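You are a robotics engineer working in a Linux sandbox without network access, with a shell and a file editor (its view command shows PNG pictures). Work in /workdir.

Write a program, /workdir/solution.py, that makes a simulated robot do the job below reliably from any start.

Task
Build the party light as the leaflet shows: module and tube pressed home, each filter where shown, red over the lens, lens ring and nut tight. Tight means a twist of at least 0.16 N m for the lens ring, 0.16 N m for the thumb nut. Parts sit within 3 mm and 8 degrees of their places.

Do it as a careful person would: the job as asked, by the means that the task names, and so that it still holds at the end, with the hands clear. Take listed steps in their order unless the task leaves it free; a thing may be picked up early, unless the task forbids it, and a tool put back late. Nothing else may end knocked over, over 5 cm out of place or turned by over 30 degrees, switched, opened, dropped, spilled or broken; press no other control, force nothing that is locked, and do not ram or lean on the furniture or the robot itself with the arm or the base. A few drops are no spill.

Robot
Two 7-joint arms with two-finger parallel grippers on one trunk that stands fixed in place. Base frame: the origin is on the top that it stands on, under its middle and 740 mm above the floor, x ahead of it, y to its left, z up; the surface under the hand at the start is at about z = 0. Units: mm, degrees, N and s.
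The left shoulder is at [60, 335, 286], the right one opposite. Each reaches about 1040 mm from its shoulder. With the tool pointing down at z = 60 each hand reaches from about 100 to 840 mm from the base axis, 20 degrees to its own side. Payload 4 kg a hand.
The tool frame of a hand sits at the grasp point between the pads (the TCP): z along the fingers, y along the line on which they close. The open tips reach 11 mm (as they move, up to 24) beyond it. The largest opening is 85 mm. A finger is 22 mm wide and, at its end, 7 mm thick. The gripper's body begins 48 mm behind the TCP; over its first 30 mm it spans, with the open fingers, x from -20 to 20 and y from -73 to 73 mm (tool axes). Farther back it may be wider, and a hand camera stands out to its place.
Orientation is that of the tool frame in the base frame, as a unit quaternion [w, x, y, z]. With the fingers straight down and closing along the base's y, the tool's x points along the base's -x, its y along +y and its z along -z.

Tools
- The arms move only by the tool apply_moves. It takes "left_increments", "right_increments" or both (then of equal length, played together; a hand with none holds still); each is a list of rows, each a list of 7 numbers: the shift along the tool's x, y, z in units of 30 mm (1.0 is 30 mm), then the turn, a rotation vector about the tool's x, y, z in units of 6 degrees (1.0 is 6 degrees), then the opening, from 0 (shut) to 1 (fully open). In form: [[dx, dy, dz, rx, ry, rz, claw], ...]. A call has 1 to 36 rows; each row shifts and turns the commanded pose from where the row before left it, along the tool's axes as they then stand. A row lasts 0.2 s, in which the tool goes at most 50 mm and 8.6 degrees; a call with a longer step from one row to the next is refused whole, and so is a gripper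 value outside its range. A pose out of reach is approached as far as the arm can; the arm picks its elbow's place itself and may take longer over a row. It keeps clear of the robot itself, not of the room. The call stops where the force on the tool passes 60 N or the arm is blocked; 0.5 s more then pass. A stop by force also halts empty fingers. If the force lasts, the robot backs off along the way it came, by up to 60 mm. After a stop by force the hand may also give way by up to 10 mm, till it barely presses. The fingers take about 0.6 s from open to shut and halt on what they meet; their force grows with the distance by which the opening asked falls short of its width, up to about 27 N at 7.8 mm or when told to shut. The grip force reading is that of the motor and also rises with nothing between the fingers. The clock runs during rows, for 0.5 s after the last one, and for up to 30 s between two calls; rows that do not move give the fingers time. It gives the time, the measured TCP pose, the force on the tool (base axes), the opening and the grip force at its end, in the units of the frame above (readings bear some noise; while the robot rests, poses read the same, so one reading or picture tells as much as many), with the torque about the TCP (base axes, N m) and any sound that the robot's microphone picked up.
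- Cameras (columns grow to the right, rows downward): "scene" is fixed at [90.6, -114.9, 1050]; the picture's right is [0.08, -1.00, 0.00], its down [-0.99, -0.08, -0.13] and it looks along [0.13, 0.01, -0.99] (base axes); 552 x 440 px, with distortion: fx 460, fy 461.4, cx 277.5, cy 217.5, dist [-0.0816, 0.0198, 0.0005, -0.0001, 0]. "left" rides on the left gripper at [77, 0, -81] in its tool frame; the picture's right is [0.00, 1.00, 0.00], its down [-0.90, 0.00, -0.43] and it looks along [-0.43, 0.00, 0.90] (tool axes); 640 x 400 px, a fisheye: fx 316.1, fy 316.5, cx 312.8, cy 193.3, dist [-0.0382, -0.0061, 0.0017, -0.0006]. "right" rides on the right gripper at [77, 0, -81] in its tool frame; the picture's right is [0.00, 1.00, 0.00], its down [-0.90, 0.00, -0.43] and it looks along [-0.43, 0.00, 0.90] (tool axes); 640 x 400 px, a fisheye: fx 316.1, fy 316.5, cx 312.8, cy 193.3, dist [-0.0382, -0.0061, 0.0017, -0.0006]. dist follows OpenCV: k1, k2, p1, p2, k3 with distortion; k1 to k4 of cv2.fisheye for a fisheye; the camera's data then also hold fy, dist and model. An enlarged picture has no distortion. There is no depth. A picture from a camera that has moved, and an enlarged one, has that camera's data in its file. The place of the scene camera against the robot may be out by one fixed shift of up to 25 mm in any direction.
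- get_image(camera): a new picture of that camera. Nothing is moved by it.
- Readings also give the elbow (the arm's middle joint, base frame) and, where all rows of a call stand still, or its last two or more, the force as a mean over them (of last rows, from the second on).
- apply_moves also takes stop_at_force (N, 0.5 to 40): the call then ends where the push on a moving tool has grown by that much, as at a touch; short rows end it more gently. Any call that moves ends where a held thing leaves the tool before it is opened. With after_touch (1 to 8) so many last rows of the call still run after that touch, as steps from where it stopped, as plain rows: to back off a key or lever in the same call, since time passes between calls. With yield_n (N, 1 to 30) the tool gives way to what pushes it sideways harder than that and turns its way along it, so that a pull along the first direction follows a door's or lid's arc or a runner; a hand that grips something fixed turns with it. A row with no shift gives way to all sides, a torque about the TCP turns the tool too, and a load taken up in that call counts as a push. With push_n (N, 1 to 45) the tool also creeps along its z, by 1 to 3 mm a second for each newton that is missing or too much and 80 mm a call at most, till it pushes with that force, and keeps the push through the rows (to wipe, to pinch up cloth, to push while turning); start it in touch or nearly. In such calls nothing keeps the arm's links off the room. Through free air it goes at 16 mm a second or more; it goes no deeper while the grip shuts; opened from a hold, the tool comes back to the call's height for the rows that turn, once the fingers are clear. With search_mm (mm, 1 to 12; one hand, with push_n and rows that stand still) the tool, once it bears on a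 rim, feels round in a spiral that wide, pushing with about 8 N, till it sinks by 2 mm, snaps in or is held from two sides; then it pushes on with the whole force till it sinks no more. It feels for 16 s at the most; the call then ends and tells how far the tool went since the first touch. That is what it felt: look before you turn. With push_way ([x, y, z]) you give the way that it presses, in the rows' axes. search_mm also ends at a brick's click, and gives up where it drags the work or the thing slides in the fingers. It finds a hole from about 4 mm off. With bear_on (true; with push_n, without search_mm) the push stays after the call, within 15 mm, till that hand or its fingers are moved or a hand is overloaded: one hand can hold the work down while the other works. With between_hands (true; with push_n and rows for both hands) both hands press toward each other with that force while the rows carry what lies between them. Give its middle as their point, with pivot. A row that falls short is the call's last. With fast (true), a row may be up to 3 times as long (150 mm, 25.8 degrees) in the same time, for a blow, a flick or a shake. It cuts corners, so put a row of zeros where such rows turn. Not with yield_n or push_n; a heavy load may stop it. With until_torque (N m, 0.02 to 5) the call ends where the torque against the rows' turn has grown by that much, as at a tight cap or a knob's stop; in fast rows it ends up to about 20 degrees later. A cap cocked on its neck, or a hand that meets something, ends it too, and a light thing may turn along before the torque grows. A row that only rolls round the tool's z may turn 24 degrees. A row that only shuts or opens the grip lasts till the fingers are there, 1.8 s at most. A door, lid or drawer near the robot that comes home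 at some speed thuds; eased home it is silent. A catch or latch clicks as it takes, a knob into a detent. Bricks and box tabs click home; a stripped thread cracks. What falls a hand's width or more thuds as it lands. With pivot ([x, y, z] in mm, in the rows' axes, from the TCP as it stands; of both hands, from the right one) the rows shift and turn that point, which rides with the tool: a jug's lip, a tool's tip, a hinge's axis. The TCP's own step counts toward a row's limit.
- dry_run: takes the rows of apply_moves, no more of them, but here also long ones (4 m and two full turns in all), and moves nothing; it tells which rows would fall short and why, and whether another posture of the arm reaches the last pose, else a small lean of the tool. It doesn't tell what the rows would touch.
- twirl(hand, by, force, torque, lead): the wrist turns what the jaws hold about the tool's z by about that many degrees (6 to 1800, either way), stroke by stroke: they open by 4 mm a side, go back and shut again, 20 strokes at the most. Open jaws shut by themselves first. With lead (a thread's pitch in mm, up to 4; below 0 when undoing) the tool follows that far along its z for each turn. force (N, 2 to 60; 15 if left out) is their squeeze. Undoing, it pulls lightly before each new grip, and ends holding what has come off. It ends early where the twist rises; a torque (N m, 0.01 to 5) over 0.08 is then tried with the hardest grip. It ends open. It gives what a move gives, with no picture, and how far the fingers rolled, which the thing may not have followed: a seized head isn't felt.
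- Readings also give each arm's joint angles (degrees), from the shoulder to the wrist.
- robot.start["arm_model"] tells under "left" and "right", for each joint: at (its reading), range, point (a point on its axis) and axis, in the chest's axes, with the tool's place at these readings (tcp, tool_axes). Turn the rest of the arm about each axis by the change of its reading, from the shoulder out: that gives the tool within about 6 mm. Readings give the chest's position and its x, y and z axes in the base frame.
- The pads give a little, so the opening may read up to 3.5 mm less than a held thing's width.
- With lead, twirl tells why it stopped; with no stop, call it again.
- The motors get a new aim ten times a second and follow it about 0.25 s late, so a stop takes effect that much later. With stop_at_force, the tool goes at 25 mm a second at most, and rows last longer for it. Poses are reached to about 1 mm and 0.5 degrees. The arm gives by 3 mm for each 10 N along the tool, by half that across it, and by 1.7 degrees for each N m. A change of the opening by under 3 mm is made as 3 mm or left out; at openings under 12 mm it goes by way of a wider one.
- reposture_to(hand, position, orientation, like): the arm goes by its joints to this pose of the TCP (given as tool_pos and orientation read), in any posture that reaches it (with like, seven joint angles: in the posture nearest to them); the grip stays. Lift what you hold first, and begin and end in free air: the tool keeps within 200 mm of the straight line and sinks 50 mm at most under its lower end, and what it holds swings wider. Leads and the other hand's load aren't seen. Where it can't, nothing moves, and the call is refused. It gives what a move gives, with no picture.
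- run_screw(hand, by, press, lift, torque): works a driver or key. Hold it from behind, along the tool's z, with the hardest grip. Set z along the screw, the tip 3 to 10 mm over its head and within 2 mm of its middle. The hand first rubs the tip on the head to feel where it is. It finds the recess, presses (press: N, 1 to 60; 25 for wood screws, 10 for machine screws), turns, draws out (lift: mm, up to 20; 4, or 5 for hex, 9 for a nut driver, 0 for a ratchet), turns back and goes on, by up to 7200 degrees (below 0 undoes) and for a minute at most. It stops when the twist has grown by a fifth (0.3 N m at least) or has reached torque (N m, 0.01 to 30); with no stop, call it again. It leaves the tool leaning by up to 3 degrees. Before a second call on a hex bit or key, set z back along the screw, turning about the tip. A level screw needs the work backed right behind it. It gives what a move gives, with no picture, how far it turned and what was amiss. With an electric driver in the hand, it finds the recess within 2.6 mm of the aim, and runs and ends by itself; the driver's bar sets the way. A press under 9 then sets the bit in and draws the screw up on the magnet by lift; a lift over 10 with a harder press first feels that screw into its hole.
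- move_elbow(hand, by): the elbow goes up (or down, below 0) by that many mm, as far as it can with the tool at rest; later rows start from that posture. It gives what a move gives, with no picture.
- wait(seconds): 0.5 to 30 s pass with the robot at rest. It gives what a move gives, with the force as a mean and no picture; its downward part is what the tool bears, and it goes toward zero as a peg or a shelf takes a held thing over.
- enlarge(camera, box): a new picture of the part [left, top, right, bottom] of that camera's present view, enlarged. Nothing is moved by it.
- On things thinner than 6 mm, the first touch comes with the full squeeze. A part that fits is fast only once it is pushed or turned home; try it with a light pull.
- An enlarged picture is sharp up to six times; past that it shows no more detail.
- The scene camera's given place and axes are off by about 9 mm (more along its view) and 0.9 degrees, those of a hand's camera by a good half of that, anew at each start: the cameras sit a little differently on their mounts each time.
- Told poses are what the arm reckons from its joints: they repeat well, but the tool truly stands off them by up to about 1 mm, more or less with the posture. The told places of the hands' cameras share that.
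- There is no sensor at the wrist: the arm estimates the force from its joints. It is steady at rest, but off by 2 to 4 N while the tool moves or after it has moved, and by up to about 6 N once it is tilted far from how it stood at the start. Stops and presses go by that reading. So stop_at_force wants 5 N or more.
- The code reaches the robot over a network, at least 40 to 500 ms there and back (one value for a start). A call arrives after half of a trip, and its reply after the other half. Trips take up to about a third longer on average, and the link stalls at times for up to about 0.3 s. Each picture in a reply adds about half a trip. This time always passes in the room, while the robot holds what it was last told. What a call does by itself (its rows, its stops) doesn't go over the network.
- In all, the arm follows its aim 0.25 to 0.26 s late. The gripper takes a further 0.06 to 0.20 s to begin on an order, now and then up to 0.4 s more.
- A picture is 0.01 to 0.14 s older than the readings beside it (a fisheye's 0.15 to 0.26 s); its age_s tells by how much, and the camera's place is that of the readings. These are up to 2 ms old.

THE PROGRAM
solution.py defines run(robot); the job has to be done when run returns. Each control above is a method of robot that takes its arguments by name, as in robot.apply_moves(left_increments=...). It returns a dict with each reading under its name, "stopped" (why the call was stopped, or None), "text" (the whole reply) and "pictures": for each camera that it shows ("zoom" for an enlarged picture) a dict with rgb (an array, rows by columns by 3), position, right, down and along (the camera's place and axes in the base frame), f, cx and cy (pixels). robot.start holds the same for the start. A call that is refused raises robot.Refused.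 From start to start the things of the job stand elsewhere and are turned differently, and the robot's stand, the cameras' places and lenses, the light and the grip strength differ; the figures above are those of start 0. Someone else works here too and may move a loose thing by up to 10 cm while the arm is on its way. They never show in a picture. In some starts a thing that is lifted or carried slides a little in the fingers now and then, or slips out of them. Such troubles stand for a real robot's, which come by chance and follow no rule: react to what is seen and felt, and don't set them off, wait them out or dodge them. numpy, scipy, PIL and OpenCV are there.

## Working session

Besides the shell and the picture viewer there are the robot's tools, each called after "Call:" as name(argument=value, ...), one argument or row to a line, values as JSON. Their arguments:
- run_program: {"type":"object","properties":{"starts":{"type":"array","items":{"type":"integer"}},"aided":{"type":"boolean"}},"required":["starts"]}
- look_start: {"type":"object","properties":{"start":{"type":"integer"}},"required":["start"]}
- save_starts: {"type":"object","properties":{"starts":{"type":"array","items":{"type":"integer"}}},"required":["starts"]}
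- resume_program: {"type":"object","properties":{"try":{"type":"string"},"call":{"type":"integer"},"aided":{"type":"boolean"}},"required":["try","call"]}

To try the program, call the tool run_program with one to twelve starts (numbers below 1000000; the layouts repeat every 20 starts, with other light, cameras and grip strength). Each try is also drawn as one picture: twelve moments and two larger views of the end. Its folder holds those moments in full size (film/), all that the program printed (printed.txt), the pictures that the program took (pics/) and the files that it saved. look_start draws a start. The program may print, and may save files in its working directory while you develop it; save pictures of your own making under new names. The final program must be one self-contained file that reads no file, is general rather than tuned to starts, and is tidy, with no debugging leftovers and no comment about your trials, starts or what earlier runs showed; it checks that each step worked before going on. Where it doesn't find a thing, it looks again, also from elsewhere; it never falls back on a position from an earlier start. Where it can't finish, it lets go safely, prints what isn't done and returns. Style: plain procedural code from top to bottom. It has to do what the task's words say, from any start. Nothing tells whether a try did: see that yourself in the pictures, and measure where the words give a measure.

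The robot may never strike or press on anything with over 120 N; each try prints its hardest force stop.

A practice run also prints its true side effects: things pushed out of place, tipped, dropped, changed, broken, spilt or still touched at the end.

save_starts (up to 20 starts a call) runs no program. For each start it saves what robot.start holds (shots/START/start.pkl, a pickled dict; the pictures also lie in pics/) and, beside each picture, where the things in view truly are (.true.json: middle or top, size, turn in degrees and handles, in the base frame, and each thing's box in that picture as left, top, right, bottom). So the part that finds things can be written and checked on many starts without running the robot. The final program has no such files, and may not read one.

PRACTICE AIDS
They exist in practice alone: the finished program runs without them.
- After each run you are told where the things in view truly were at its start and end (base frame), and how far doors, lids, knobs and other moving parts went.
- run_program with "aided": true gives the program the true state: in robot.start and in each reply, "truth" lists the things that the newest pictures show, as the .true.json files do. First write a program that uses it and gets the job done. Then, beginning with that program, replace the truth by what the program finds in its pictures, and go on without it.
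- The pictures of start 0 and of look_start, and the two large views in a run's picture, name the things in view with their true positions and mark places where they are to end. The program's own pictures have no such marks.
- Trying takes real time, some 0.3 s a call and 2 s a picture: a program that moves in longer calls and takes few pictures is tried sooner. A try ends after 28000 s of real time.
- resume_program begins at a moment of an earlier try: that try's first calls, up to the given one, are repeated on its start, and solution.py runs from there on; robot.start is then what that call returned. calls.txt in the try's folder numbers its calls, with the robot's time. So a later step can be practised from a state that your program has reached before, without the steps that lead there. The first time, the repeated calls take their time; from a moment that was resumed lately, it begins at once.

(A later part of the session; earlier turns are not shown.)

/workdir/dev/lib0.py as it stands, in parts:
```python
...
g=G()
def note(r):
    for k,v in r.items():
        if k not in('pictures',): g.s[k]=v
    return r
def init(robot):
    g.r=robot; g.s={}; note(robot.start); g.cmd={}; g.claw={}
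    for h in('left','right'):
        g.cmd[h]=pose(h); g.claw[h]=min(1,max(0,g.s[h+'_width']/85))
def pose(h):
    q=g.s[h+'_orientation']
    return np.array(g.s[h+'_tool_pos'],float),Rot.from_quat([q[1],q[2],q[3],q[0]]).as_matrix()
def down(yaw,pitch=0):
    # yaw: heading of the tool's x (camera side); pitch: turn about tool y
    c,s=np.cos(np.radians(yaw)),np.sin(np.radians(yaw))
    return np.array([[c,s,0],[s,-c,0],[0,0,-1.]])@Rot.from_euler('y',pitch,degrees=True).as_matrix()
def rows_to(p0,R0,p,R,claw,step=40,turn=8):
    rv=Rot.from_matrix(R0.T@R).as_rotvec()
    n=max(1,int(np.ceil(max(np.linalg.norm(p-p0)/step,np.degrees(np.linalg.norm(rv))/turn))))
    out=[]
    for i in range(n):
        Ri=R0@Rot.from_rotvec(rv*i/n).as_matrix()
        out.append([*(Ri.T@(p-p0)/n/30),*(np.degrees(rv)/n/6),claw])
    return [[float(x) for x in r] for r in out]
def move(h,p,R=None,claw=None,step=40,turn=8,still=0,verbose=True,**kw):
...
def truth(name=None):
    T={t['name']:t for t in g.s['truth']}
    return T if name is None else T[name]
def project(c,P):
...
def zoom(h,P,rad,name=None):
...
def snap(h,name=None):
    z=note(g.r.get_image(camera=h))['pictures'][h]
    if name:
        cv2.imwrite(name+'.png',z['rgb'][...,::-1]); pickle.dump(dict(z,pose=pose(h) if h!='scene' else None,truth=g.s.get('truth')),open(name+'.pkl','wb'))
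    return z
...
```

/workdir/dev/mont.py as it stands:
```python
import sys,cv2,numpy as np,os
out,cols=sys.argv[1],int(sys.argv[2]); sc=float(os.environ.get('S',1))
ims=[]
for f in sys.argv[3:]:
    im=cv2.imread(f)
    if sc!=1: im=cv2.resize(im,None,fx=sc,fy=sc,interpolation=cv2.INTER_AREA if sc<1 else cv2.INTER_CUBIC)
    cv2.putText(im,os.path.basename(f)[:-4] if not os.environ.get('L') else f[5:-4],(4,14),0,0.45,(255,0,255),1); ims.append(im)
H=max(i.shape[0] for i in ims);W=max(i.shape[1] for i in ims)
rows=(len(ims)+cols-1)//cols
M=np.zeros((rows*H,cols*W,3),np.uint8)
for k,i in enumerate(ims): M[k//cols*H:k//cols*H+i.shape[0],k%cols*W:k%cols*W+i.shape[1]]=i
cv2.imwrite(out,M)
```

```bash
cd /workdir; cat > dev/meas.py <<'EOF'
import pickle,numpy as np,cv2
from scipy.optimize import least_squares
from scipy.spatial.transform import Rotation as Rot
np.set_printoptions(precision=2,suppress=True,linewidth=200)
def L(n): return pickle.load(open(n+'.pkl','rb'))
A=L('runs/004_start2/hous_a');B=L('runs/004_start2/hous_b')
def proj(z,P,x):
    R=np.c_[z['right'],z['down'],z['along']]; p=z['position']+R@x[:3]; R=R@Rot.from_rotvec(x[3:6]/57.3).as_matrix()
    d=(np.atleast_2d(P)-p)@R
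    return d[:,:2]/d[:,2:]*z['f']+[z['cx'],z['cy']]
a={'s1':(221,140),'s2':(349.5,180.5),'s3':(292.5,357.5),'s4':(166,317.5),'c1':(215,127),'c2':(362.5,174),'c3':(300,370),'c4':(153.5,324),'sock':(273,200),'disc':(253,265),'top':(252.5,273)}
b={'s4':(201,86),'s1':(873,224),'s3':(179,341),'s2':(656,404),'sock':(634,346),'disc':(443,297),'top':(439,661),'sh':(441,499),'sq':(440,570),'c1':(927,204),'c3':(146,345),'c2':(668,413),'b1':(905,76)}
def pts(q):
    x,y,yaw,h,sx,sy,so,hs,sh,hd,z1,z2=q[6:]
    P={'s1':(-sx,-sy,h+.5),'s2':(-sx,sy,h+.5),'s3':(sx,sy,h+.5),'s4':(sx,-sy,h+.5),'c1':(-79.5,-59.5,h-.5),'b1':(-79.5,-59.5,1),'c2':(-79.5,59.5,h-.5),'c3':(79.5,59.5,h-.5),'c4':(79.5,-59.5,h-.5),'sock':(so,0,hs),'disc':(sh,0,hd),'top':(sh,0,132),'sh':(sh,0,z1),'sq':(sh,0,z2)}
    R=Rot.from_euler('z',yaw,degrees=True).as_matrix()
    return {k:R@v+[x,y,0] for k,v in P.items()}
def res(q):
    P=pts(q);r=[]
    for k,v in a.items(): r+=list(proj(A,P[k],q)[0]-np.array(v)/0.8)
    for k,v in b.items(): r+=list(proj(B,P[k],q)[0]-np.array(v)/1.5)
    return np.r_[r,q[:3]/4,q[3:6]/.4,(q[6]-343)*2,(q[7]-38)*2]
s=least_squares(res,[0]*6+[343,38,-17,40,72,52,-40,50,10,44,90,110]);print(s.x,np.abs(s.fun).max(),s.fun)
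q=s.x;P=pts(q)
for k,r in (('sock',67),('sock',28),('sock',33),('disc',54),('sh',30.5),('top',13),('sq',22)):
    d=(P[k]-B['position']-np.c_[B['right'],B['down'],B['along']]@q[:3])@B['along'];print(k,2*r/1.5*d/B['f'])
def plane(z,uv,h,x):
    R=np.c_[z['right'],z['down'],z['along']]; p=z['position']+R@x[:3]; R=R@Rot.from_rotvec(x[3:6]/57.3).as_matrix()
    d=R@[(uv[0]-z['cx'])/z['f'],(uv[1]-z['cy'])/z['f'],1]; return p+d*(h-p[2])/d[2]
W=L('runs/004_start2/wheel_a');Wc=L('runs/004_start2/wheel_c')
for h in (3,4,6):
  f=lambda u,v:plane(W,((u-1024)/.8,v/.8),h,q)
  print(h,'wheel dia',np.linalg.norm(f(1166.5,247)-f(1401.5,247)),'hole circle',np.linalg.norm(f(1202.5,244)-f(1365.5,251)),'hole',np.linalg.norm(f(1180.5,244)-f(1224.5,244)))
f=lambda u,v:plane(Wc,((u-512)/.8,(v-512)/.8),24,q)
print('hub',np.linalg.norm(f(696,733)-f(883,733)),'sq',np.linalg.norm(f(755,733)-f(826,733)),f(790,733))
EOF
python3 dev/meas.py
```

```text
[ -3.77   3.7   -1.73  -0.19   0.41  -0.23 343.57  37.58 -17.56  37.85  71.86  51.44 -38.33  48.36  12.24  43.05  94.44 110.83] 4.010956753725793 [ 0.96 -0.74  0.36 -0.21  0.05  0.19  0.09  0.36 -0.21  0.01 -0.01  0.3  -0.93 -0.47  0.09 -0.33  0.35  0.14 -0.45 -0.23  0.06 -0.68  0.77 -0.93 -0.17  0.15  0.47 -0.96  0.24  0.29  0.02 -0.   -0.16
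  0.   -0.19  4.01 -0.3  -0.   -0.15 -0.   -0.51  1.33  2.86  0.26 -1.42  0.77 -1.71 -3.69 -0.94  0.92 -0.43 -0.46  1.03 -0.59  1.14 -0.84]
sock 34.02804436296133
sock 14.220675256162945
sock 16.760081551906325
disc 26.080206065282646
sh 13.688628397774886
top 5.509943873474911
sq 9.63403453200844
3 wheel dia 146.16533985173263 hole circle 101.48014187819355 hole 27.28966737003062
4 wheel dia 145.5276360727143 hole circle 101.03739484913257 hole 27.17060546364655
6 wheel dia 144.2522285146777 hole circle 100.15190079101069 hole 26.932481650878408
hub 24.63015693255013 sq 9.351617406114446 [ 419.78 -200.68   24.  ]
```

```bash
cd /workdir; cat > dev/e1.py <<'EOF'
def run(robot):
    init(robot)
    move('right',[330,-150,330],down(180),still=3)
    move('left',[330,300,400],down(180))
    move('left',[330,160,330],down(90))
    move('left',[330,140,330],down(90,-64.5),still=3)
    p,R=pose('right')
    zoom('left',p+[-20,0,110],110,'side')
    move('right',[330,-150,330],down(-90),still=3)
    zoom('left',p+[0,0,110],110,'front')
    move('right',[330,-150,330],down(-90),claw=0.6,still=4)
    zoom('left',p+[0,0,40],55,'front60')
    move('right',[330,-150,330],down(-90),claw=0.3,still=4)
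    zoom('left',p+[0,0,40],55,'front30')
    move('right',[330,-150,330],down(-90),claw=0.0,still=4)
    zoom('left',p+[0,0,40],55,'front0')
    move('right',[330,-350,330],down(180),claw=1)
    move('left',[200,200,330],down(90,-60),still=3)
    snap('left','trunk')
EOF
cat dev/lib0.py dev/e1.py > solution.py
```

```text
(no output)
```

Call:
run_program(
  starts=[2],
  aided=true,
)

```text
start 2: the program ran to its end; ended at 28 s after 16 calls; force stops 0; side effects: none; picture: runs/006_start2/film.png
truly, at the start (base frame, mm): party light housing middle [343.0, 38.0, 66.0], turned -17.0 degrees; filter wheel middle [419.0, -200.0, 12.0], turned 178.0 degrees; red filter middle [474.0, -89.0, 9.0], turned -119.0 degrees; green filter middle [364.0, 233.0, 9.0], turned -106.0 degrees; blue filter middle [150.0, -318.0, 9.0], turned -30.0 degrees; yellow filter middle [159.0, -139.0, 9.0], turned 6.0 degrees; led module middle [399.0, 298.0, 12.0], turned -87.0 degrees; lens tube middle [286.0, -92.0, 21.0], turned -71.0 degrees; lens ring middle [204.0, 88.0, 8.0], turned 78.0 degrees; thumb nut middle [210.0, -41.0, 8.0], turned -14.0 degrees; leaflet middle [609.0, 20.0, 133.0], turned -90.0 degrees; lamp holder block middle [245.0, 170.0, 8.0], turned -90.0 degrees
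truly, at the end (base frame, mm): party light housing middle [343.0, 38.0, 66.0], turned -17.0 degrees; filter wheel middle [419.0, -200.0, 12.0], turned 178.0 degrees; red filter middle [474.0, -89.0, 9.0], turned -119.0 degrees; green filter middle [364.0, 233.0, 9.0], turned -106.0 degrees; blue filter middle [150.0, -318.0, 9.0], turned -30.0 degrees; yellow filter middle [159.0, -139.0, 9.0], turned 6.0 degrees; led module middle [399.0, 298.0, 12.0], turned -87.0 degrees; lens tube middle [286.0, -92.0, 21.0], turned -71.0 degrees; lens ring middle [204.0, 88.0, 8.0], turned 78.0 degrees; thumb nut middle [210.0, -41.0, 8.0], turned -14.0 degrees; lamp holder block middle [245.0, 170.0, 8.0], turned -90.0 degrees; pitch knob middle [405.0, -400.0, 9.0], turned -90.0 degrees; platter middle [303.0, -485.0, 20.0], turned -90.0 degrees; volume knob middle [435.0, -440.0, 9.0], turned -90.0 degrees; idler wheel middle [440.0, -500.0, 8.0], turned -90.0 degrees; motor pulley middle [430.0, -560.0, 8.0], turned -90.0 degrees
move right [ 330. -150.  330.] err [-0.4  0.   0.1] [ 0.  0. -0.] F [0.5, -0.8, 0.2] M [0.22, 0.19, -0.01] w 85.1 0.1 stop None [] t 1.6 1.0
move left [330. 300. 400.] err [0.1 0.8 0.4] [ 0.11 -0.23 -0.11] F [0.9, -0.1, -0.8] M [0.15, 0.09, 0.06] w 85.1 0.1 stop None [] t 4.3 1.4
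move left [330. 160. 330.] err [-0.5 -0.7 -0.8] [ 0.32 -0.   -0.16] F [0.4, 0.9, -0.3] M [-0.29, -0.06, 0.0] w 85.1 0.1 stop None [] t 7.4 1.6
move left [330. 140. 330.] err [-0.3  0.8  0. ] [ 0.19 -0.03  0.45] F [-0.7, -0.5, -1.9] M [-0.15, 0.28, -0.24] w 85.1 0.1 stop None [] t 10.4 1.7
move right [ 330. -150.  330.] err [-0.3  0.3  0.2] [0.   0.   0.16] F [1.6, 0.7, 1.7] M [-0.1, 0.17, 0.07] w 85.1 0.0 stop None [] t 16.9 2.9
move right [ 330. -150.  330.] err [ 0.5 -0.5  0. ] [0.16 0.   0.16] F [1.2, 1.0, 1.7] M [-0.15, 0.21, 0.11] w 51.2 0.0 stop None [] t 18.7 0.9
move right [ 330. -150.  330.] err [-0.3  0.4  0.1] [ 0.16  0.   -0.4 ] F [1.7, 0.6, 2.0] M [-0.1, 0.32, 0.09] w 25.2 0.1 stop None [] t 20.6 0.9
move right [ 330. -150.  330.] err [-0.2  0.2  0. ] [-0.32  0.32  0.16] F [1.7, 0.7, 1.8] M [-0.13, 0.24, 0.08] w 0.0 32.3 stop None [] t 22.4 0.9
move right [ 330. -350.  330.] err [ 0.2 -0.3 -1.5] [-0.34  0.11  0.11] F [0.3, -0.6, 0.2] M [0.04, 0.12, 0.02] w 84.8 0.1 stop None [] t 25.6 1.5
move left [200. 200. 330.] err [ 0.6 -0.4  0.8] [-0.12  0.09 -0.21] F [-0.8, -0.7, -2.5] M [-0.24, 0.0, -0.17] w 85.1 0.0 stop None [] t 27.7 0.9
```

```bash
cd /workdir; cat > dev/grid.py <<'EOF'
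import sys,pickle,numpy as np,cv2
exec(open('dev/lib0.py').read())
d=sys.argv[1];out=[]
for n in ['side','front','front60','front30','front0']:
    z=pickle.load(open(f'{d}/{n}.pkl','rb'))
    E=(130,-50,330) if n in('side','front') else (80,-35,125)
    s=1.6 if n in('side','front') else 3.8
    xs=np.arange(-E[0],E[0],1/s);zs=np.arange(E[2],E[1],-1/s)
    X,Z=np.meshgrid(xs,zs)
    uv=project(z,np.c_[330+X.ravel(),np.full(X.size,-150),330+Z.ravel()]).reshape(*X.shape,2).astype('f4')
    im=cv2.remap((255*(z['rgb'][...,::-1]/255)**.6).astype('u1'),uv[...,0],uv[...,1],1)
    for x in range(-120,130,20):
        u=int((x+E[0])*s);cv2.line(im,(u,0),(u,700),(0,200,0) if x else (0,0,255),1);cv2.putText(im,str(x),(u,10),0,.35,(0,0,255))
    for x in range(-40,330,20):
        u=int((E[2]-x)*s);cv2.line(im,(0,u),(700,u),(0,200,0) if x else (0,0,255),1);cv2.putText(im,str(x),(0,u),0,.35,(0,0,255))
    out.append(im[:608])
t=cv2.imread(d+'/trunk.png');t=np.pad(t,((0,208),(0,0),(0,0)))
r1=np.hstack(out[:2]+[t]);r2=np.hstack(out[2:])
W=max(r1.shape[1],r2.shape[1])
cv2.imwrite('pics/a.png',np.vstack([np.pad(r,((0,0),(0,W-r.shape[1]),(0,0))) for r in(r1,r2)]))
EOF
python3 dev/grid.py runs/006*
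```

```text
(no output)
```

View /workdir/pics/a.png

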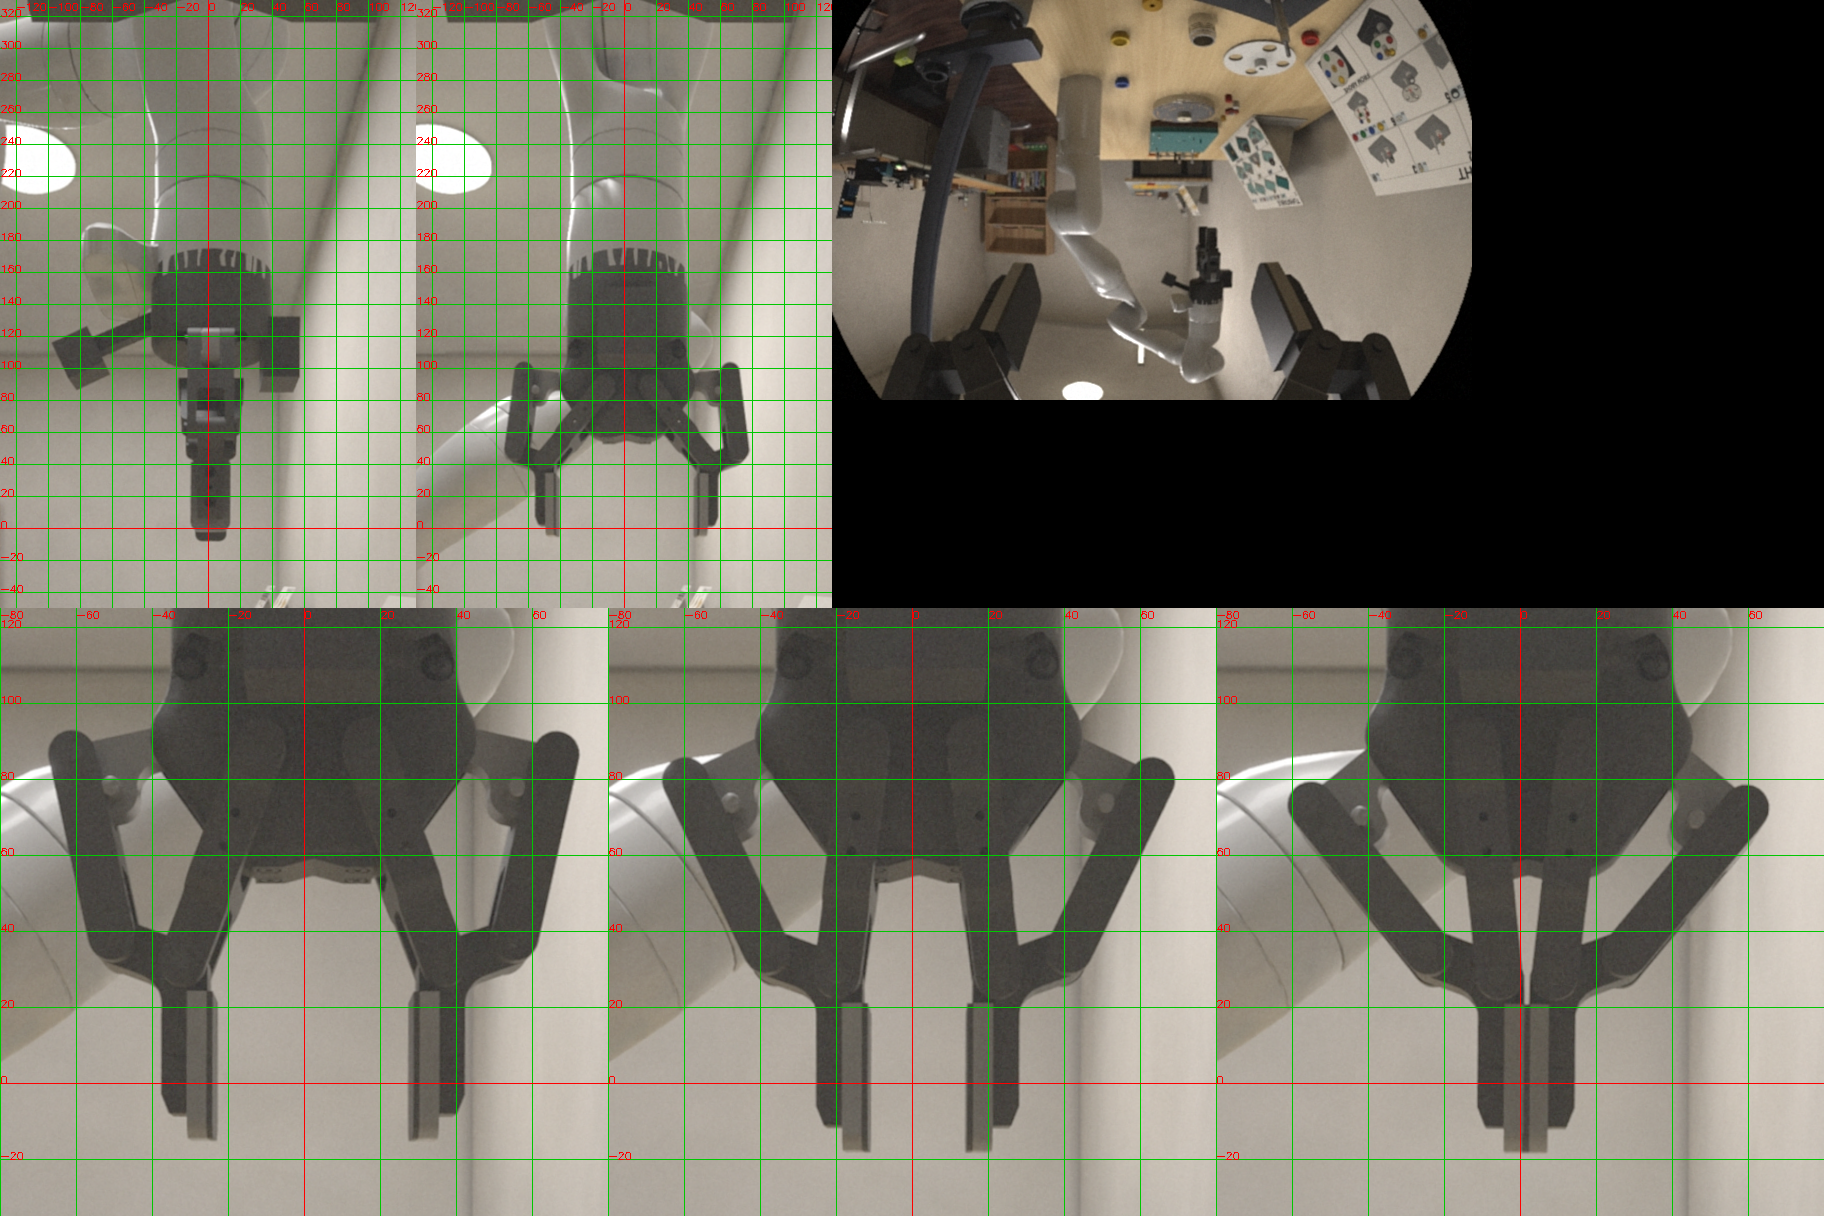

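```bash
cd /workdir; cat > dev/leaf.py <<'EOF'
import sys,pickle,numpy as np,cv2,json
exec(open('dev/lib0.py').read())
out=[]
for i in range(20):
    s=pickle.load(open(f'shots/{i}/start.pkl','rb'))
    d={}
    for c in ['left','right','scene']:
        for t in json.load(open(f'shots/{i}/pics/000_{c}.true.json'))['things']: d[t['name']]=t
    L=d['leaflet'];a=np.radians(L['yaw']);ex=np.array([np.cos(a),np.sin(a),0]);ey=np.array([-np.sin(a),np.cos(a),0])
    o=np.array([*L['centre'][:2],0])-96.5*ey; up=ey*np.cos(1.05)+np.array([0,0,np.sin(1.05)])
    U,V=np.meshgrid(np.arange(30,240,1.2),np.arange(130,-40,-1.2))
    P=o+U.reshape(-1,1)*ex+V.reshape(-1,1)*up
    for c in('scene','right'):
        z=s['pictures'][c];uv=project(z,P).reshape(*U.shape,2).astype('f4')
        im=cv2.remap(z['rgb'][...,::-1].copy(),uv[...,0],uv[...,1],cv2.INTER_CUBIC);cv2.putText(im,str(i),(0,12),0,.5,(255,0,255));out.append(im)
cv2.imwrite('pics/a.png',np.vstack([np.hstack(out[r*8:r*8+8]) for r in range(5)]))
EOF
python3 dev/leaf.py
```

```text
(no output)
```

View /workdir/pics/a.png

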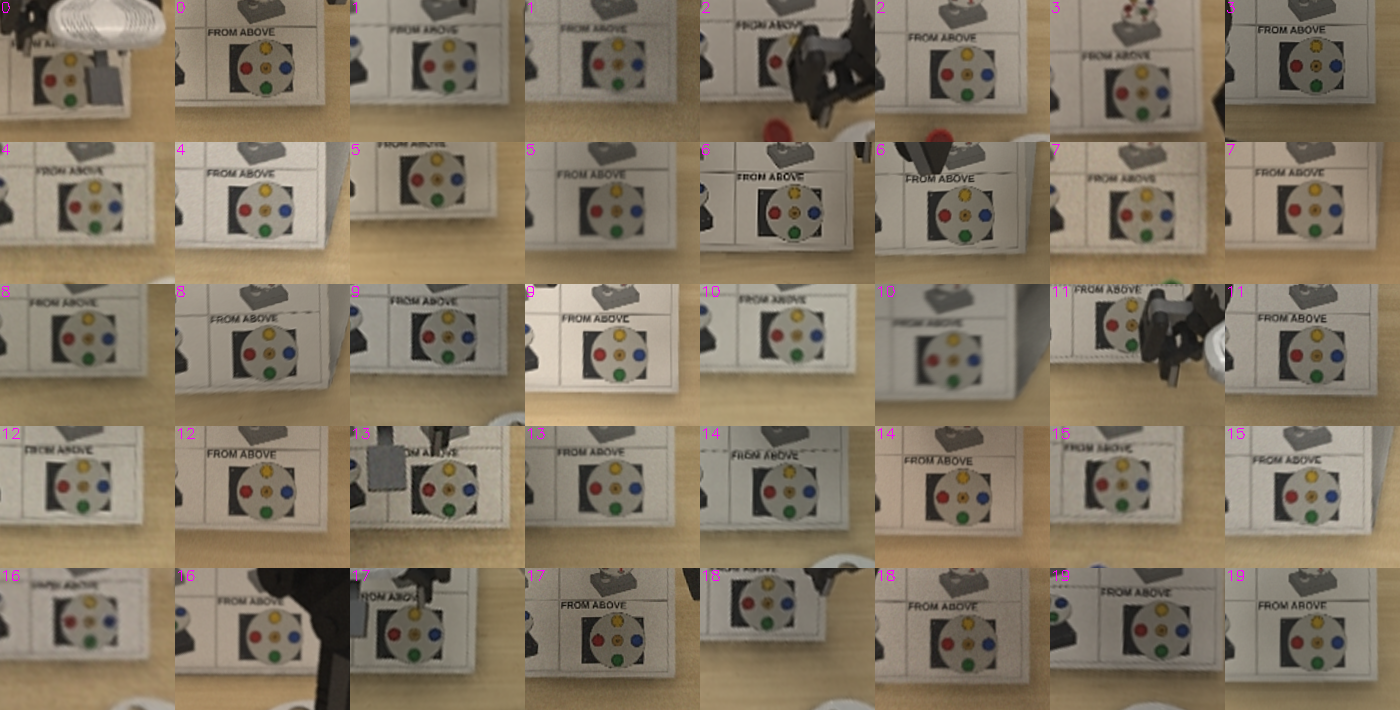

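```bash
cd /workdir; cat >> dev/lib0.py <<'EOF'
def tip(w): return -32.6+np.sqrt(57.15**2-(w/2-4.9)**2)
def say(r,h,tag=''):
    extra=[l for l in r['text'].split('\n') if not l.startswith(('left_','right_','chest','time','left joints','right joints'))]
    print(tag,np.array(r[h+'_tool_pos']),'F',r[h+'_wrist_force'],'M',r[h+'_moment'],'w',r[h+'_width'],r[h+'_gripper_force'],'t',r['time'],r['stopped'],extra)
def mv(h,p,R=None,claw=None,step=40,turn=8,still=0,tag='',sync=False,**kw):
    if sync:g.cmd[h]=pose(h)
    p0,R0=g.cmd[h]; p=np.array(p,float)
    if R is None:R=R0
    if claw is not None:g.claw[h]=claw
    rows=rows_to(p0,R0,p,R,g.claw[h],step,turn)+[[0]*6+[g.claw[h]]]*still
    for i in range(0,len(rows),36):
        r=note(g.r.apply_moves(**{h+'_increments':rows[i:i+36]},**kw))
        if r['stopped']:break
    p1,R1=pose(h); g.cmd[h]=(p,R)
    e=np.degrees(Rot.from_matrix(R.T@R1).as_rotvec())
    if r['stopped'] or kw.get('push_n') or np.linalg.norm(p1-p)>4 or np.linalg.norm(e)>2:g.cmd[h]=(p1,R if np.linalg.norm(e)<2 else R1)
    say(r,h,f'{tag} err {p1-p} {e}')
    return r
def grip(h,c):
    g.claw[h]=c; r=note(g.r.apply_moves(**{h+'_increments':[[0]*6+[c]]})); say(r,h,'grip'); return r
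def still(h,n,tag='',**kw):
    r=note(g.r.apply_moves(**{h+'_increments':[[0]*6+[g.claw[h]]]*n},**kw)); say(r,h,tag)
    if kw.get('push_n'): g.cmd[h]=(pose(h)[0],g.cmd[h][1])
    return r
def hs(x,z):
    H=truth('party light housing');a=np.radians(H['yaw'])
    return np.array([H['centre'][0]+x*np.cos(a),H['centre'][1]+x*np.sin(a),z])
def tr(*names):
    for n in names:
        t=truth().get(n); print('   ',n,t and (t['centre'],t['yaw'],t['tilt'],t['foot_top_z']))
UP=np.array([0,0,1.])
EOF
cat > dev/e1.py <<'EOF'
def run(robot):
    init(robot)
    mv('right',[300,-400,330])
    h='left'
    M=np.array(truth('led module')['centre']);M[2]=11.5
    yaw=36;R=down(yaw,-35);ax=np.array([np.cos(np.radians(yaw)),np.sin(np.radians(yaw)),0])
    A=M+ax*(29-14)-UP*10
    p=A-R@[11,0,tip(23)]
    mv(h,[350,200,150],down(110),claw=0.5)
    mv(h,p+UP*70,R,still=3); snap(h,'m0')
    mv(h,p,R,step=15,still=2)
    grip(h,0); 
    Pm=R.T@(M-ax*14-p)
    mv(h,p+UP*100,R,still=3); zoom(h,pose(h)[0]+R@[0,0,15],25,'m1')
    S=hs(-38,48)
    R2=down(-90,55)
    mv(h,[330,150,180],down(0,0))
    mv(h,[330,50,180],down(-90,20))
    mv(h,S+UP*60-R2@Pm,R2)
    mv(h,S+UP*10-R2@Pm,R2,still=3);zoom(h,S+UP*10,35,'m2');zoom('scene',S,60,'m3');tr('led module')
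    mv(h,S-UP*14-R2@Pm,R2,step=3,stop_at_force=8,tag='touch');print('plug z',(pose(h)[0]+R2@Pm));zoom(h,S+UP*10,35,'m4');tr('led module')
    still(h,10,'push',push_n=20,push_way=list(R2.T@-UP));print('plug z',(pose(h)[0]+R2@Pm));zoom(h,S+UP*10,35,'m5');tr('led module')
    grip(h,0.5)
    mv(h,pose(h)[0]+UP*40-R2[:,2]*20,sync=True,still=2);zoom(h,S+UP*10,35,'m6');tr('led module','party light housing')
EOF
cat dev/lib0.py dev/e1.py > solution.py
```

```text
(no output)
```

Call:
run_program(
  starts=[7],
  aided=true,
)

```text
start 7: the program ran to its end; ended at 35 s after 23 calls; force stops 0; side effects: none; picture: runs/007_start7/film.png
truly, at the start (base frame, mm): party light housing middle [268.0, -124.0, 66.0], turned 173.0 degrees; filter wheel middle [269.0, -292.0, 12.0], turned -174.0 degrees; red filter middle [109.0, -179.0, 9.0], turned 155.0 degrees; green filter middle [417.0, -108.0, 9.0], turned 158.0 degrees; blue filter middle [294.0, 47.0, 9.0], turned -80.0 degrees; yellow filter middle [25.0, -161.0, 9.0], turned 132.0 degrees; led module middle [401.0, 203.0, 12.0], turned -60.0 degrees; lens tube middle [330.0, 306.0, 21.0], turned -112.0 degrees; lens ring middle [211.0, 22.0, 8.0], turned -95.0 degrees; thumb nut middle [275.0, 234.0, 8.0], turned -126.0 degrees; leaflet middle [565.0, 48.0, 133.0], turned -90.0 degrees; lamp holder block middle [195.0, 170.0, 8.0], turned -90.0 degrees; pitch knob middle [355.0, -400.0, 9.0], turned -90.0 degrees; volume knob middle [385.0, -440.0, 9.0], turned -90.0 degrees
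truly, at the end (base frame, mm): party light housing middle [268.0, -124.0, 66.0], turned 173.0 degrees; filter wheel middle [269.0, -292.0, 12.0], turned -174.0 degrees; red filter middle [109.0, -179.0, 9.0], turned 155.0 degrees; green filter middle [417.0, -108.0, 9.0], turned 158.0 degrees; blue filter middle [294.0, 47.0, 9.0], turned -80.0 degrees; yellow filter middle [25.0, -161.0, 9.0], turned 132.0 degrees; led module middle [401.0, 203.0, 12.0], turned -60.0 degrees; lens tube middle [330.0, 306.0, 21.0], turned -112.0 degrees; lens ring middle [211.0, 22.0, 8.0], turned -95.0 degrees; thumb nut middle [275.0, 234.0, 8.0], turned -126.0 degrees; lamp holder block middle [195.0, 170.0, 8.0], turned -90.0 degrees; leaflet middle [565.0, 48.0, 133.0], turned -90.0 degrees; pitch knob middle [355.0, -400.0, 9.0], turned -90.0 degrees; platter middle [253.0, -485.0, 20.0], turned -90.0 degrees; volume knob middle [385.0, -440.0, 9.0], turned -90.0 degrees; idler wheel middle [390.0, -500.0, 8.0], turned -90.0 degrees
hed as far as the arm can: row 1 (row 1: joint 6, 7 at its end (1 is at the shoulder); short by 14.0 mm and 6.0 degrees)']
grip [371.8 203.9 130.5] F [-0.6, -0.7, 0.8] M [0.05, 0.11, 0.0] w 0.0 32.2 t 11.1 None []
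 err [-46.06 -11.57   2.59] [-14.64  19.19 -45.21] [371.  203.1 130.2] F [0.1, -0.5, 0.5] M [0.01, 0.24, 0.05] w 0.0 32.3 t 11.9 None ['left hand out of reach, approached as far as the arm can: row 1 (row 1: joint 6, 7 at its end (1 is at the shoulder); short by 8.0 mm and 7.0 degrees)']
 err [ 39.7  52.9 -48.7] [ -5.03 -13.83 -83.22] [369.7 202.9 131.3] F [1.1, -0.4, 0.0] M [-0.06, 0.39, -0.08] w 0.0 32.0 t 13.0 None ['left hand out of reach, approached as far as the arm can: row 1 (row 1: joint 6, 7 at its end (1 is at the shoulder); short by 6.0 mm and 7.0 degrees)']
 err [ 39.3 152.4 -48.8] [  11.94  -10.43 -173.57] [369.3 202.4 131.2] F [0.7, -0.3, 0.3] M [0.04, 0.26, -0.02] w 0.0 31.9 t 13.8 None ['left hand out of reach, approached as far as the arm can: row 1 (row 1: joint 6, 7 at its end (1 is at the shoulder); short by 7.0 mm and 8.0 degrees)']
 err [ 61.88 311.32 -10.45] [  64.25  -12.66 -162.66] [367.6 198.8 131.4] F [0.4, 0.0, 0.7] M [0.02, 0.23, 0.0] w 0.0 32.1 t 14.7 None ['left hand out of reach, approached as far as the arm can: row 1 (row 1: joint 6, 7 at its end (1 is at the shoulder); short by 11.0 mm and 6.0 degrees)']
 err [ 59.98 308.32  39.15] [  63.5   -11.77 -161.45] [365.7 195.8 131. ] F [-0.5, 0.6, 0.5] M [-0.22, 0.09, 0.08] w 0.0 32.3 t 15.5 None ['left hand out of reach, approached as far as the arm can: row 1 (row 1: joint 6, 7 at its end (1 is at the shoulder); short by 11.0 mm and 7.0 degrees)']
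    led module ([401.0, 203.0, 12.0], -60.0, 90, [0.0, 23.0])
touch err [ 30.88 257.62  29.05] [  56.54    0.79 -124.37] [336.6 145.1  96.9] F [1.0, 0.7, 1.0] M [-0.12, 0.28, 0.02] w 0.0 32.5 t 29.1 None []
plug z [336.6  128.99  63.05]
    led module ([401.0, 203.0, 12.0], -60.0, 90, [0.0, 23.0])
push [323.1 115.6  75.4] F [-1.5, 0.3, 1.1] M [-0.09, -0.04, 0.0] w 0.0 31.6 t 31.9 None []
plug z [323.1   99.49  41.55]
    led module ([401.0, 203.0, 12.0], -60.0, 90, [0.0, 23.0])
grip [323.2 115.6  75.3] F [-1.6, 0.4, 1.0] M [-0.1, -0.06, 0.0] w 42.3 0.1 t 33.4 None []
 err [ 0.1  -0.08 -0.27] [0. 0. 0.] [323.3 131.9 126.5] F [-1.0, 0.7, -1.4] M [-0.26, -0.07, -0.07] w 42.3 0.1 t 34.9 None []
    led module ([401.0, 203.0, 12.0], -60.0, 90, [0.0, 23.0])
    party light housing ([268.0, -124.0, 66.0], 173.0, 0, [0.0, 132.0])
```

```bash
cd /workdir; head -c 1800 runs/007*/printed.txt; S=0.6 python3 dev/mont.py pics/a.png 4 runs/007*/m?.png
```

```text
 err [-0.6 -0.8 -0.2] [-0.34 -0.34 -0.23] [ 299.4 -400.8  329.8] F [-0.3, 1.8, -0.5] M [-0.38, -0.24, -0.13] w 85.1 0.0 t 3.8 None []
 err [0.6 0.  0.5] [-0.13 -0.19  0.21] [350.6 200.  150.5] F [0.5, 0.0, 0.4] M [-0.03, 0.21, 0.03] w 42.3 0.1 t 6.2 None []
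 err [-44.06  -9.97  33.49] [-14.31  19.06 -45.91] [373.  204.7 131.1] F [-1.0, -0.9, 1.0] M [0.06, -0.09, -0.04] w 42.3 0.0 t 8.3 None ['left hand out of reach, approached as far as the arm can: row 5 (row 5: joint 6, 7 at its end (1 is at the shoulder); short by 10.0 mm and 8.0 degrees)']
 err [-45.36 -10.87 102.89] [-14.83  19.25 -45.67] [371.7 203.8 130.5] F [-1.1, -0.3, 0.9] M [0.0, 0.06, 0.0] w 42.3 0.2 t 9.3 None ['left hand out of reach, approached as far as the arm can: row 1 (row 1: joint 6, 7 at its end (1 is at the shoulder); short by 14.0 mm and 6.0 degrees)']
grip [371.8 203.9 130.5] F [-0.6, -0.7, 0.8] M [0.05, 0.11, 0.0] w 0.0 32.2 t 11.1 None []
 err [-46.06 -11.57   2.59] [-14.64  19.19 -45.21] [371.  203.1 130.2] F [0.1, -0.5, 0.5] M [0.01, 0.24, 0.05] w 0.0 32.3 t 11.9 None ['left hand out of reach, approached as far as the arm can: row 1 (row 1: joint 6, 7 at its end (1 is at the shoulder); short by 8.0 mm and 7.0 degrees)']
 err [ 39.7  52.9 -48.7] [ -5.03 -13.83 -83.22] [369.7 202.9 131.3] F [1.1, -0.4, 0.0] M [-0.06, 0.39, -0.08] w 0.0 32.0 t 13.0 None ['left hand out of reach, approached as far as the arm can: row 1 (row 1: joint 6, 7 at its end (1 is at the shoulder); short by 6.0 mm and 7.0 degrees)']
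 err [ 39.3 152.4 -48.8] [  11.94  -10.43 -173.57] [369.3 202.4 131.2] F [0.7, -0.3, 0.3] M [0.04, 0.26, -0.02] w 0.0 31.9 t 13.8 None ['left hand out of reach, approached as far as the arm can: row 1 (row 1: joint 6, 7 at its end (1 is at the shoulder); short by 7.0 mm and 8.0 degrees)']
 err
```

View /workdir/pics/a.png

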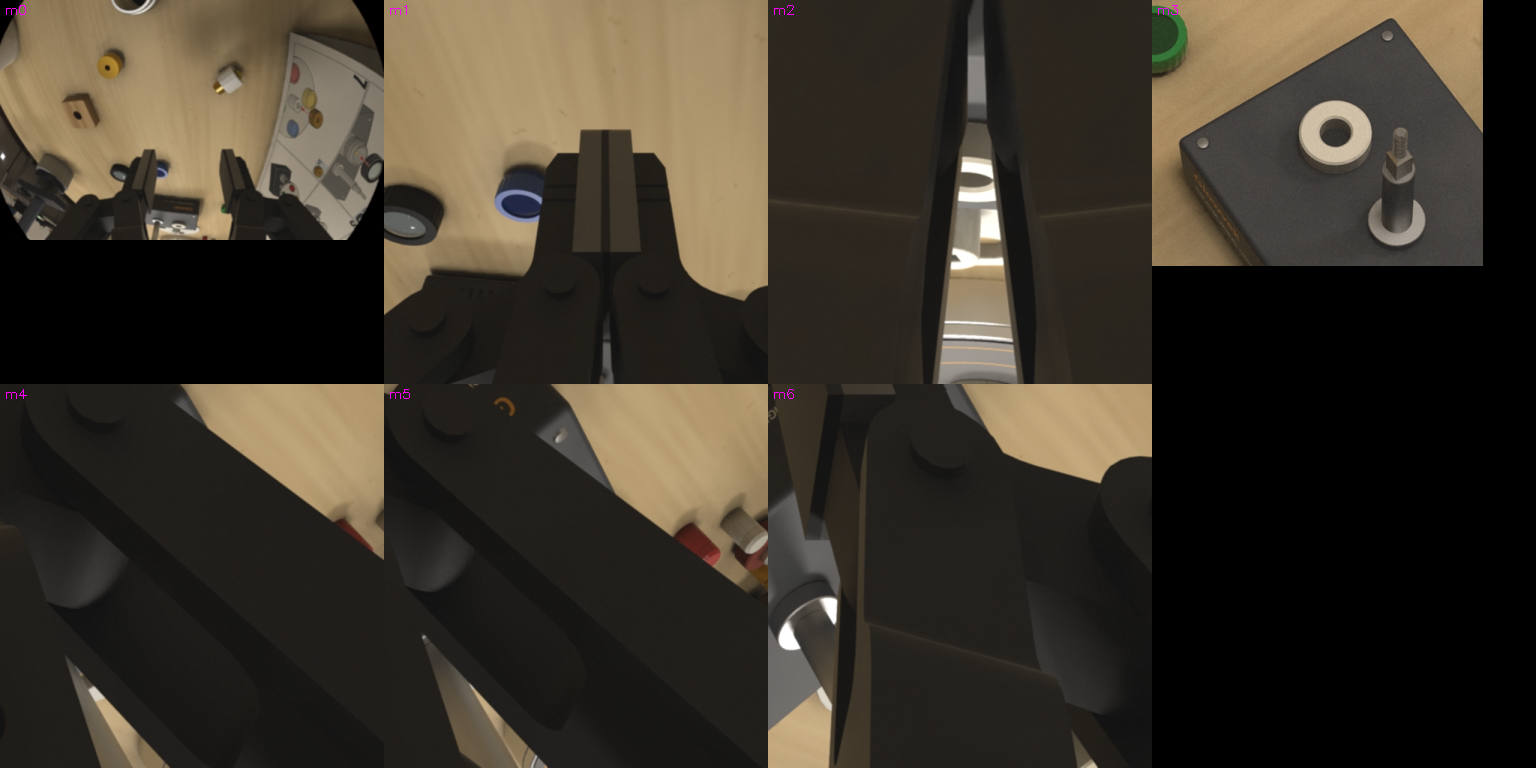

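```bash
cd /workdir; cat >> dev/lib0.py <<'EOF'
def posture(h,p,R):
    sg=1 if h=='left' else -1
    w=p-309.5*R[:,2]-np.array([60,330*sg,286]); phi=np.arctan2(w[1],w[0]); d=np.linalg.norm(w)
    a,b=420.8,314.4
    q4=np.pi-np.arccos(np.clip((a*a+b*b-d*d)/(2*a*b),-1,1))
    q2=np.arctan2(np.hypot(w[0],w[1]),w[2])-np.arccos(np.clip((a*a+d*d-b*b)/(2*a*d),-1,1))
    out=np.array([np.cos(phi),np.sin(phi),0]);ey=np.cross(UP,out)
    f=out*np.sin(q2+q4)+UP*np.cos(q2+q4); z=R[:,2]
    n=np.cross(f,z);n/=np.linalg.norm(n)
    ang=lambda u,v,ax:np.arctan2(np.cross(u,v)@ax,u@v)
    return np.degrees([-sg*phi,q2,0,q4,sg*ang(ey,n,f),np.arccos(f@z),sg*ang(n,-R[:,1],z)])
def quat(R):
    q=Rot.from_matrix(R).as_quat();return [float(q[3]),*map(float,q[:3])]
def repost(h,p,R):
    p=np.array(p,float)
    r=note(g.r.reposture_to(hand=h,position=list(map(float,p)),orientation=quat(R),like=list(map(float,posture(h,p,R)))));g.cmd[h]=(p,R);say(r,h,'repost')
def qq(h):
    print('     q',np.array(g.s[h+'_joint angles']),'model',posture(h,*pose(h)))
EOF
cat > dev/e1.py <<'EOF'
def run(robot):
    init(robot)
    h='left'
    mv('right',[300,-450,330],down(90));qq('right')
    mv(h,[350,200,250],down(-90));qq(h)
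    repost(h,[350,200,250],down(-90));qq(h)
    for p,y,pt in (([350,0,250],-90,0),([300,-150,200],-60,0),([350,300,200],0,0),([300,400,150],60,0),([350,200,150],36,0),([350,200,150],36,-35),([350,200,200],0,0),([300,-120,200],-90,0),([300,-120,200],-90,55),([300,0,200],-60,0),([350,200,250],-90,0)):
        mv(h,p,down(y,pt));qq(h)
    note(robot.move_elbow(hand=h,by=200));qq(h)
EOF
cat dev/lib0.py dev/e1.py > solution.py
```

```text
(no output)
```

Call:
run_program(
  starts=[7],
  aided=true,
)

```text
start 7: the program ran to its end; ended at 37 s after 15 calls; force stops 0; side effects: none; picture: runs/008_start7/film.png
truly, at the start (base frame, mm): party light housing middle [268.0, -124.0, 66.0], turned 173.0 degrees; filter wheel middle [269.0, -292.0, 12.0], turned -174.0 degrees; red filter middle [109.0, -179.0, 9.0], turned 155.0 degrees; green filter middle [417.0, -108.0, 9.0], turned 158.0 degrees; blue filter middle [294.0, 47.0, 9.0], turned -80.0 degrees; yellow filter middle [25.0, -161.0, 9.0], turned 132.0 degrees; led module middle [401.0, 203.0, 12.0], turned -60.0 degrees; lens tube middle [330.0, 306.0, 21.0], turned -112.0 degrees; lens ring middle [211.0, 22.0, 8.0], turned -95.0 degrees; thumb nut middle [275.0, 234.0, 8.0], turned -126.0 degrees; leaflet middle [565.0, 48.0, 133.0], turned -90.0 degrees; lamp holder block middle [195.0, 170.0, 8.0], turned -90.0 degrees; pitch knob middle [355.0, -400.0, 9.0], turned -90.0 degrees; volume knob middle [385.0, -440.0, 9.0], turned -90.0 degrees
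truly, at the end (base frame, mm): party light housing middle [268.0, -124.0, 66.0], turned 173.0 degrees; filter wheel middle [269.0, -292.0, 12.0], turned -174.0 degrees; red filter middle [109.0, -179.0, 9.0], turned 155.0 degrees; green filter middle [417.0, -108.0, 9.0], turned 158.0 degrees; blue filter middle [294.0, 47.0, 9.0], turned -80.0 degrees; yellow filter middle [25.0, -161.0, 9.0], turned 132.0 degrees; led module middle [401.0, 203.0, 12.0], turned -60.0 degrees; lens tube middle [330.0, 306.0, 21.0], turned -112.0 degrees; lens ring middle [211.0, 22.0, 8.0], turned -95.0 degrees; thumb nut middle [275.0, 234.0, 8.0], turned -126.0 degrees; lamp holder block middle [195.0, 170.0, 8.0], turned -90.0 degrees; leaflet middle [565.0, 48.0, 133.0], turned -90.0 degrees; platter middle [253.0, -485.0, 20.0], turned -90.0 degrees; pitch knob middle [355.0, -400.0, 9.0], turned -90.0 degrees; volume knob middle [385.0, -440.0, 9.0], turned -90.0 degrees; idler wheel middle [390.0, -500.0, 8.0], turned -90.0 degrees
8.68 20.75  0.   91.71  0.12 67.66 41.28]
 err [ 0.5  0.7 -0.4] [ 0.04 -0.16  0.  ] [ 300.5 -149.3  199.6] F [1.0, 0.6, -1.0] M [-0.15, 0.36, 0.09] w 85.1 0.0 t 11.7 None []
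     q [61.9 35.9 -2.4 76.2  1.6 68.2 -4.4] model [63.37 35.75  0.   76.37  0.04 68.03 -3.38]
 err [ 0.3 -0.4  0. ] [0.11 0.11 0.23] [350.3 299.6 200. ] F [0.2, 0.7, 0.1] M [-0.18, 0.08, -0.06] w 85.1 0.1 t 15.6 None []
     q [ 24.2   5.8  20.2 122.7  -2.4  51.7  -2.4] model [  6.11   6.09   0.   122.22   0.16  51.58  -5.98]
 err [-0.1 -0.9  0.4] [ 0.14  0.21 -0.1 ] [299.9 399.1 150.4] F [-0.3, 0.7, 0.0] M [-0.18, 0.16, 0.02] w 85.1 0.1 t 18.2 None []
     q [ 17.9   7.3  38.  134.8  -6.7  39.6 -35. ] model [-15.76   6.94   0.   133.91   0.4   39.1  -44.65]
 err [0.5 0.6 0.6] [-0.18  0.18  0.11] [350.5 200.6 150.6] F [-1.0, 0.1, -0.1] M [-0.15, -0.07, 0.04] w 85.1 0.1 t 20.8 None []
     q [ 40.7  14.7  20.5 123.9  -7.5  42.2 -51.3] model [ 24.08  14.56   0.   123.31   0.1   41.88 -60.04]
 err [ 0.2  0.1 -0.1] [0.1  0.16 0.09] [350.2 200.1 149.9] F [-1.0, -0.3, 0.1] M [-0.08, 0.03, 0.08] w 85.1 0.1 t 23.2 None []
     q [ 14.1  33.   15.6 106.6 -28.5  74.5 -18.7] model [  3.48  32.65   0.   106.09 -22.51  71.   -26.27]
 err [ 0.2 -0.1  0. ] [-0.11  0.11  0.  ] [350.2 199.9 200. ] F [-0.1, 0.8, 0.5] M [-0.19, 0.14, 0.1] w 85.1 0.1 t 25.5 None []
     q [ 33.8   9.1  11.5 118.6  -2.4  52.4 -21. ] model [ 24.09   9.31   0.   118.28  -0.07  52.26 -24.05]
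 err [0.5 0.  0.9] [-0.08 -0.08 -0.16] [ 300.5 -120.   200.9] F [0.7, 0.0, 0.5] M [-0.06, 0.27, 0.03] w 85.1 0.1 t 29.2 None []
     q [ 53.6  33.3 -13.4  81.8   7.9  66.   21.7] model [61.86 32.34  0.   82.32 -0.04 65.46 28.  ]
 err [0.7 0.2 0.5] [-0.07 -0.2  -0.04] [ 300.7 -119.8  200.5] F [-3.5, -1.8, 1.0] M [0.15, -0.17, 0.39] w 85.1 0.1 t 31.4 None []
     q [ -6.3  48.1 -68.9 128.6 -14.2 -11.9  68.4] model [  39.24   25.61    0.    130.09 -110.18   42.46  151.7 ]
 err [ 0.2  0.3 -0.2] [0.11 0.2  0.16] [300.2   0.3 199.8] F [-0.4, 0.9, 0.1] M [-0.16, 0.05, 0.08] w 85.1 0.2 t 34.5 None []
     q [ 50.3  20.2  -4.7 103.1   2.   56.7   4.3] model [ 54.    19.97   0.   103.24   0.11  56.58   6.1 ]
 err [-0.4  0.6  0.3] [ 0.24  0.24 -0.08] [349.6 200.6 250.3] F [-0.1, 0.6, -0.1] M [-0.29, 0.08, 0.01] w 85.1 0.0 t 36.5 None []
     q [ 22.1   5.1  -1.6 112.4  -0.1  62.2  66.2] model [ 23.96   5.     0.   112.54  -0.14  62.13  66.03]
     q [ 22.3   5.2  -1.7 112.4   0.1  62.2  65.9] model [ 24.08   5.12   0.   112.45  -0.09  62.21  65.88]
```

```bash
cd /workdir; grep -E " q |repost|reach" runs/008*/printed.txt
```

```text
     q [-64.   -5.4 -32.9 106.5  -3.   78.1 121.8] model [-26.69  -5.25   0.   107.45  -0.04  77.91 116.7 ]
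     q [  9.1   5.9 -16.3 111.8   1.9  62.5  63.7] model [ 24.14   5.29   0.   112.24   0.    62.47  65.69]
repost [350.  199.9 250. ] F [-0.4, -1.0, 0.0] M [0.01, 0.09, -0.09] w 85.1 0.1 t 7.7 None []
     q [ 22.7   5.4  -1.4 112.2   0.1  62.5  65.9] model [ 24.16   5.34   0.   112.23  -0.    62.44  65.84]
     q [41.4 21.2 -9.9 91.4  3.9 67.7 37.8] model [48.68 20.75  0.   91.71  0.12 67.66 41.28]
     q [61.9 35.9 -2.4 76.2  1.6 68.2 -4.4] model [63.37 35.75  0.   76.37  0.04 68.03 -3.38]
     q [ 24.2   5.8  20.2 122.7  -2.4  51.7  -2.4] model [  6.11   6.09   0.   122.22   0.16  51.58  -5.98]
     q [ 17.9   7.3  38.  134.8  -6.7  39.6 -35. ] model [-15.76   6.94   0.   133.91   0.4   39.1  -44.65]
     q [ 40.7  14.7  20.5 123.9  -7.5  42.2 -51.3] model [ 24.08  14.56   0.   123.31   0.1   41.88 -60.04]
     q [ 14.1  33.   15.6 106.6 -28.5  74.5 -18.7] model [  3.48  32.65   0.   106.09 -22.51  71.   -26.27]
     q [ 33.8   9.1  11.5 118.6  -2.4  52.4 -21. ] model [ 24.09   9.31   0.   118.28  -0.07  52.26 -24.05]
     q [ 53.6  33.3 -13.4  81.8   7.9  66.   21.7] model [61.86 32.34  0.   82.32 -0.04 65.46 28.  ]
     q [ -6.3  48.1 -68.9 128.6 -14.2 -11.9  68.4] model [  39.24   25.61    0.    130.09 -110.18   42.46  151.7 ]
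     q [ 50.3  20.2  -4.7 103.1   2.   56.7   4.3] model [ 54.    19.97   0.   103.24   0.11  56.58   6.1 ]
     q [ 22.1   5.1  -1.6 112.4  -0.1  62.2  66.2] model [ 23.96   5.     0.   112.54  -0.14  62.13  66.03]
     q [ 22.3   5.2  -1.7 112.4   0.1  62.2  65.9] model [ 24.08   5.12   0.   112.45  -0.09  62.21  65.88]
```

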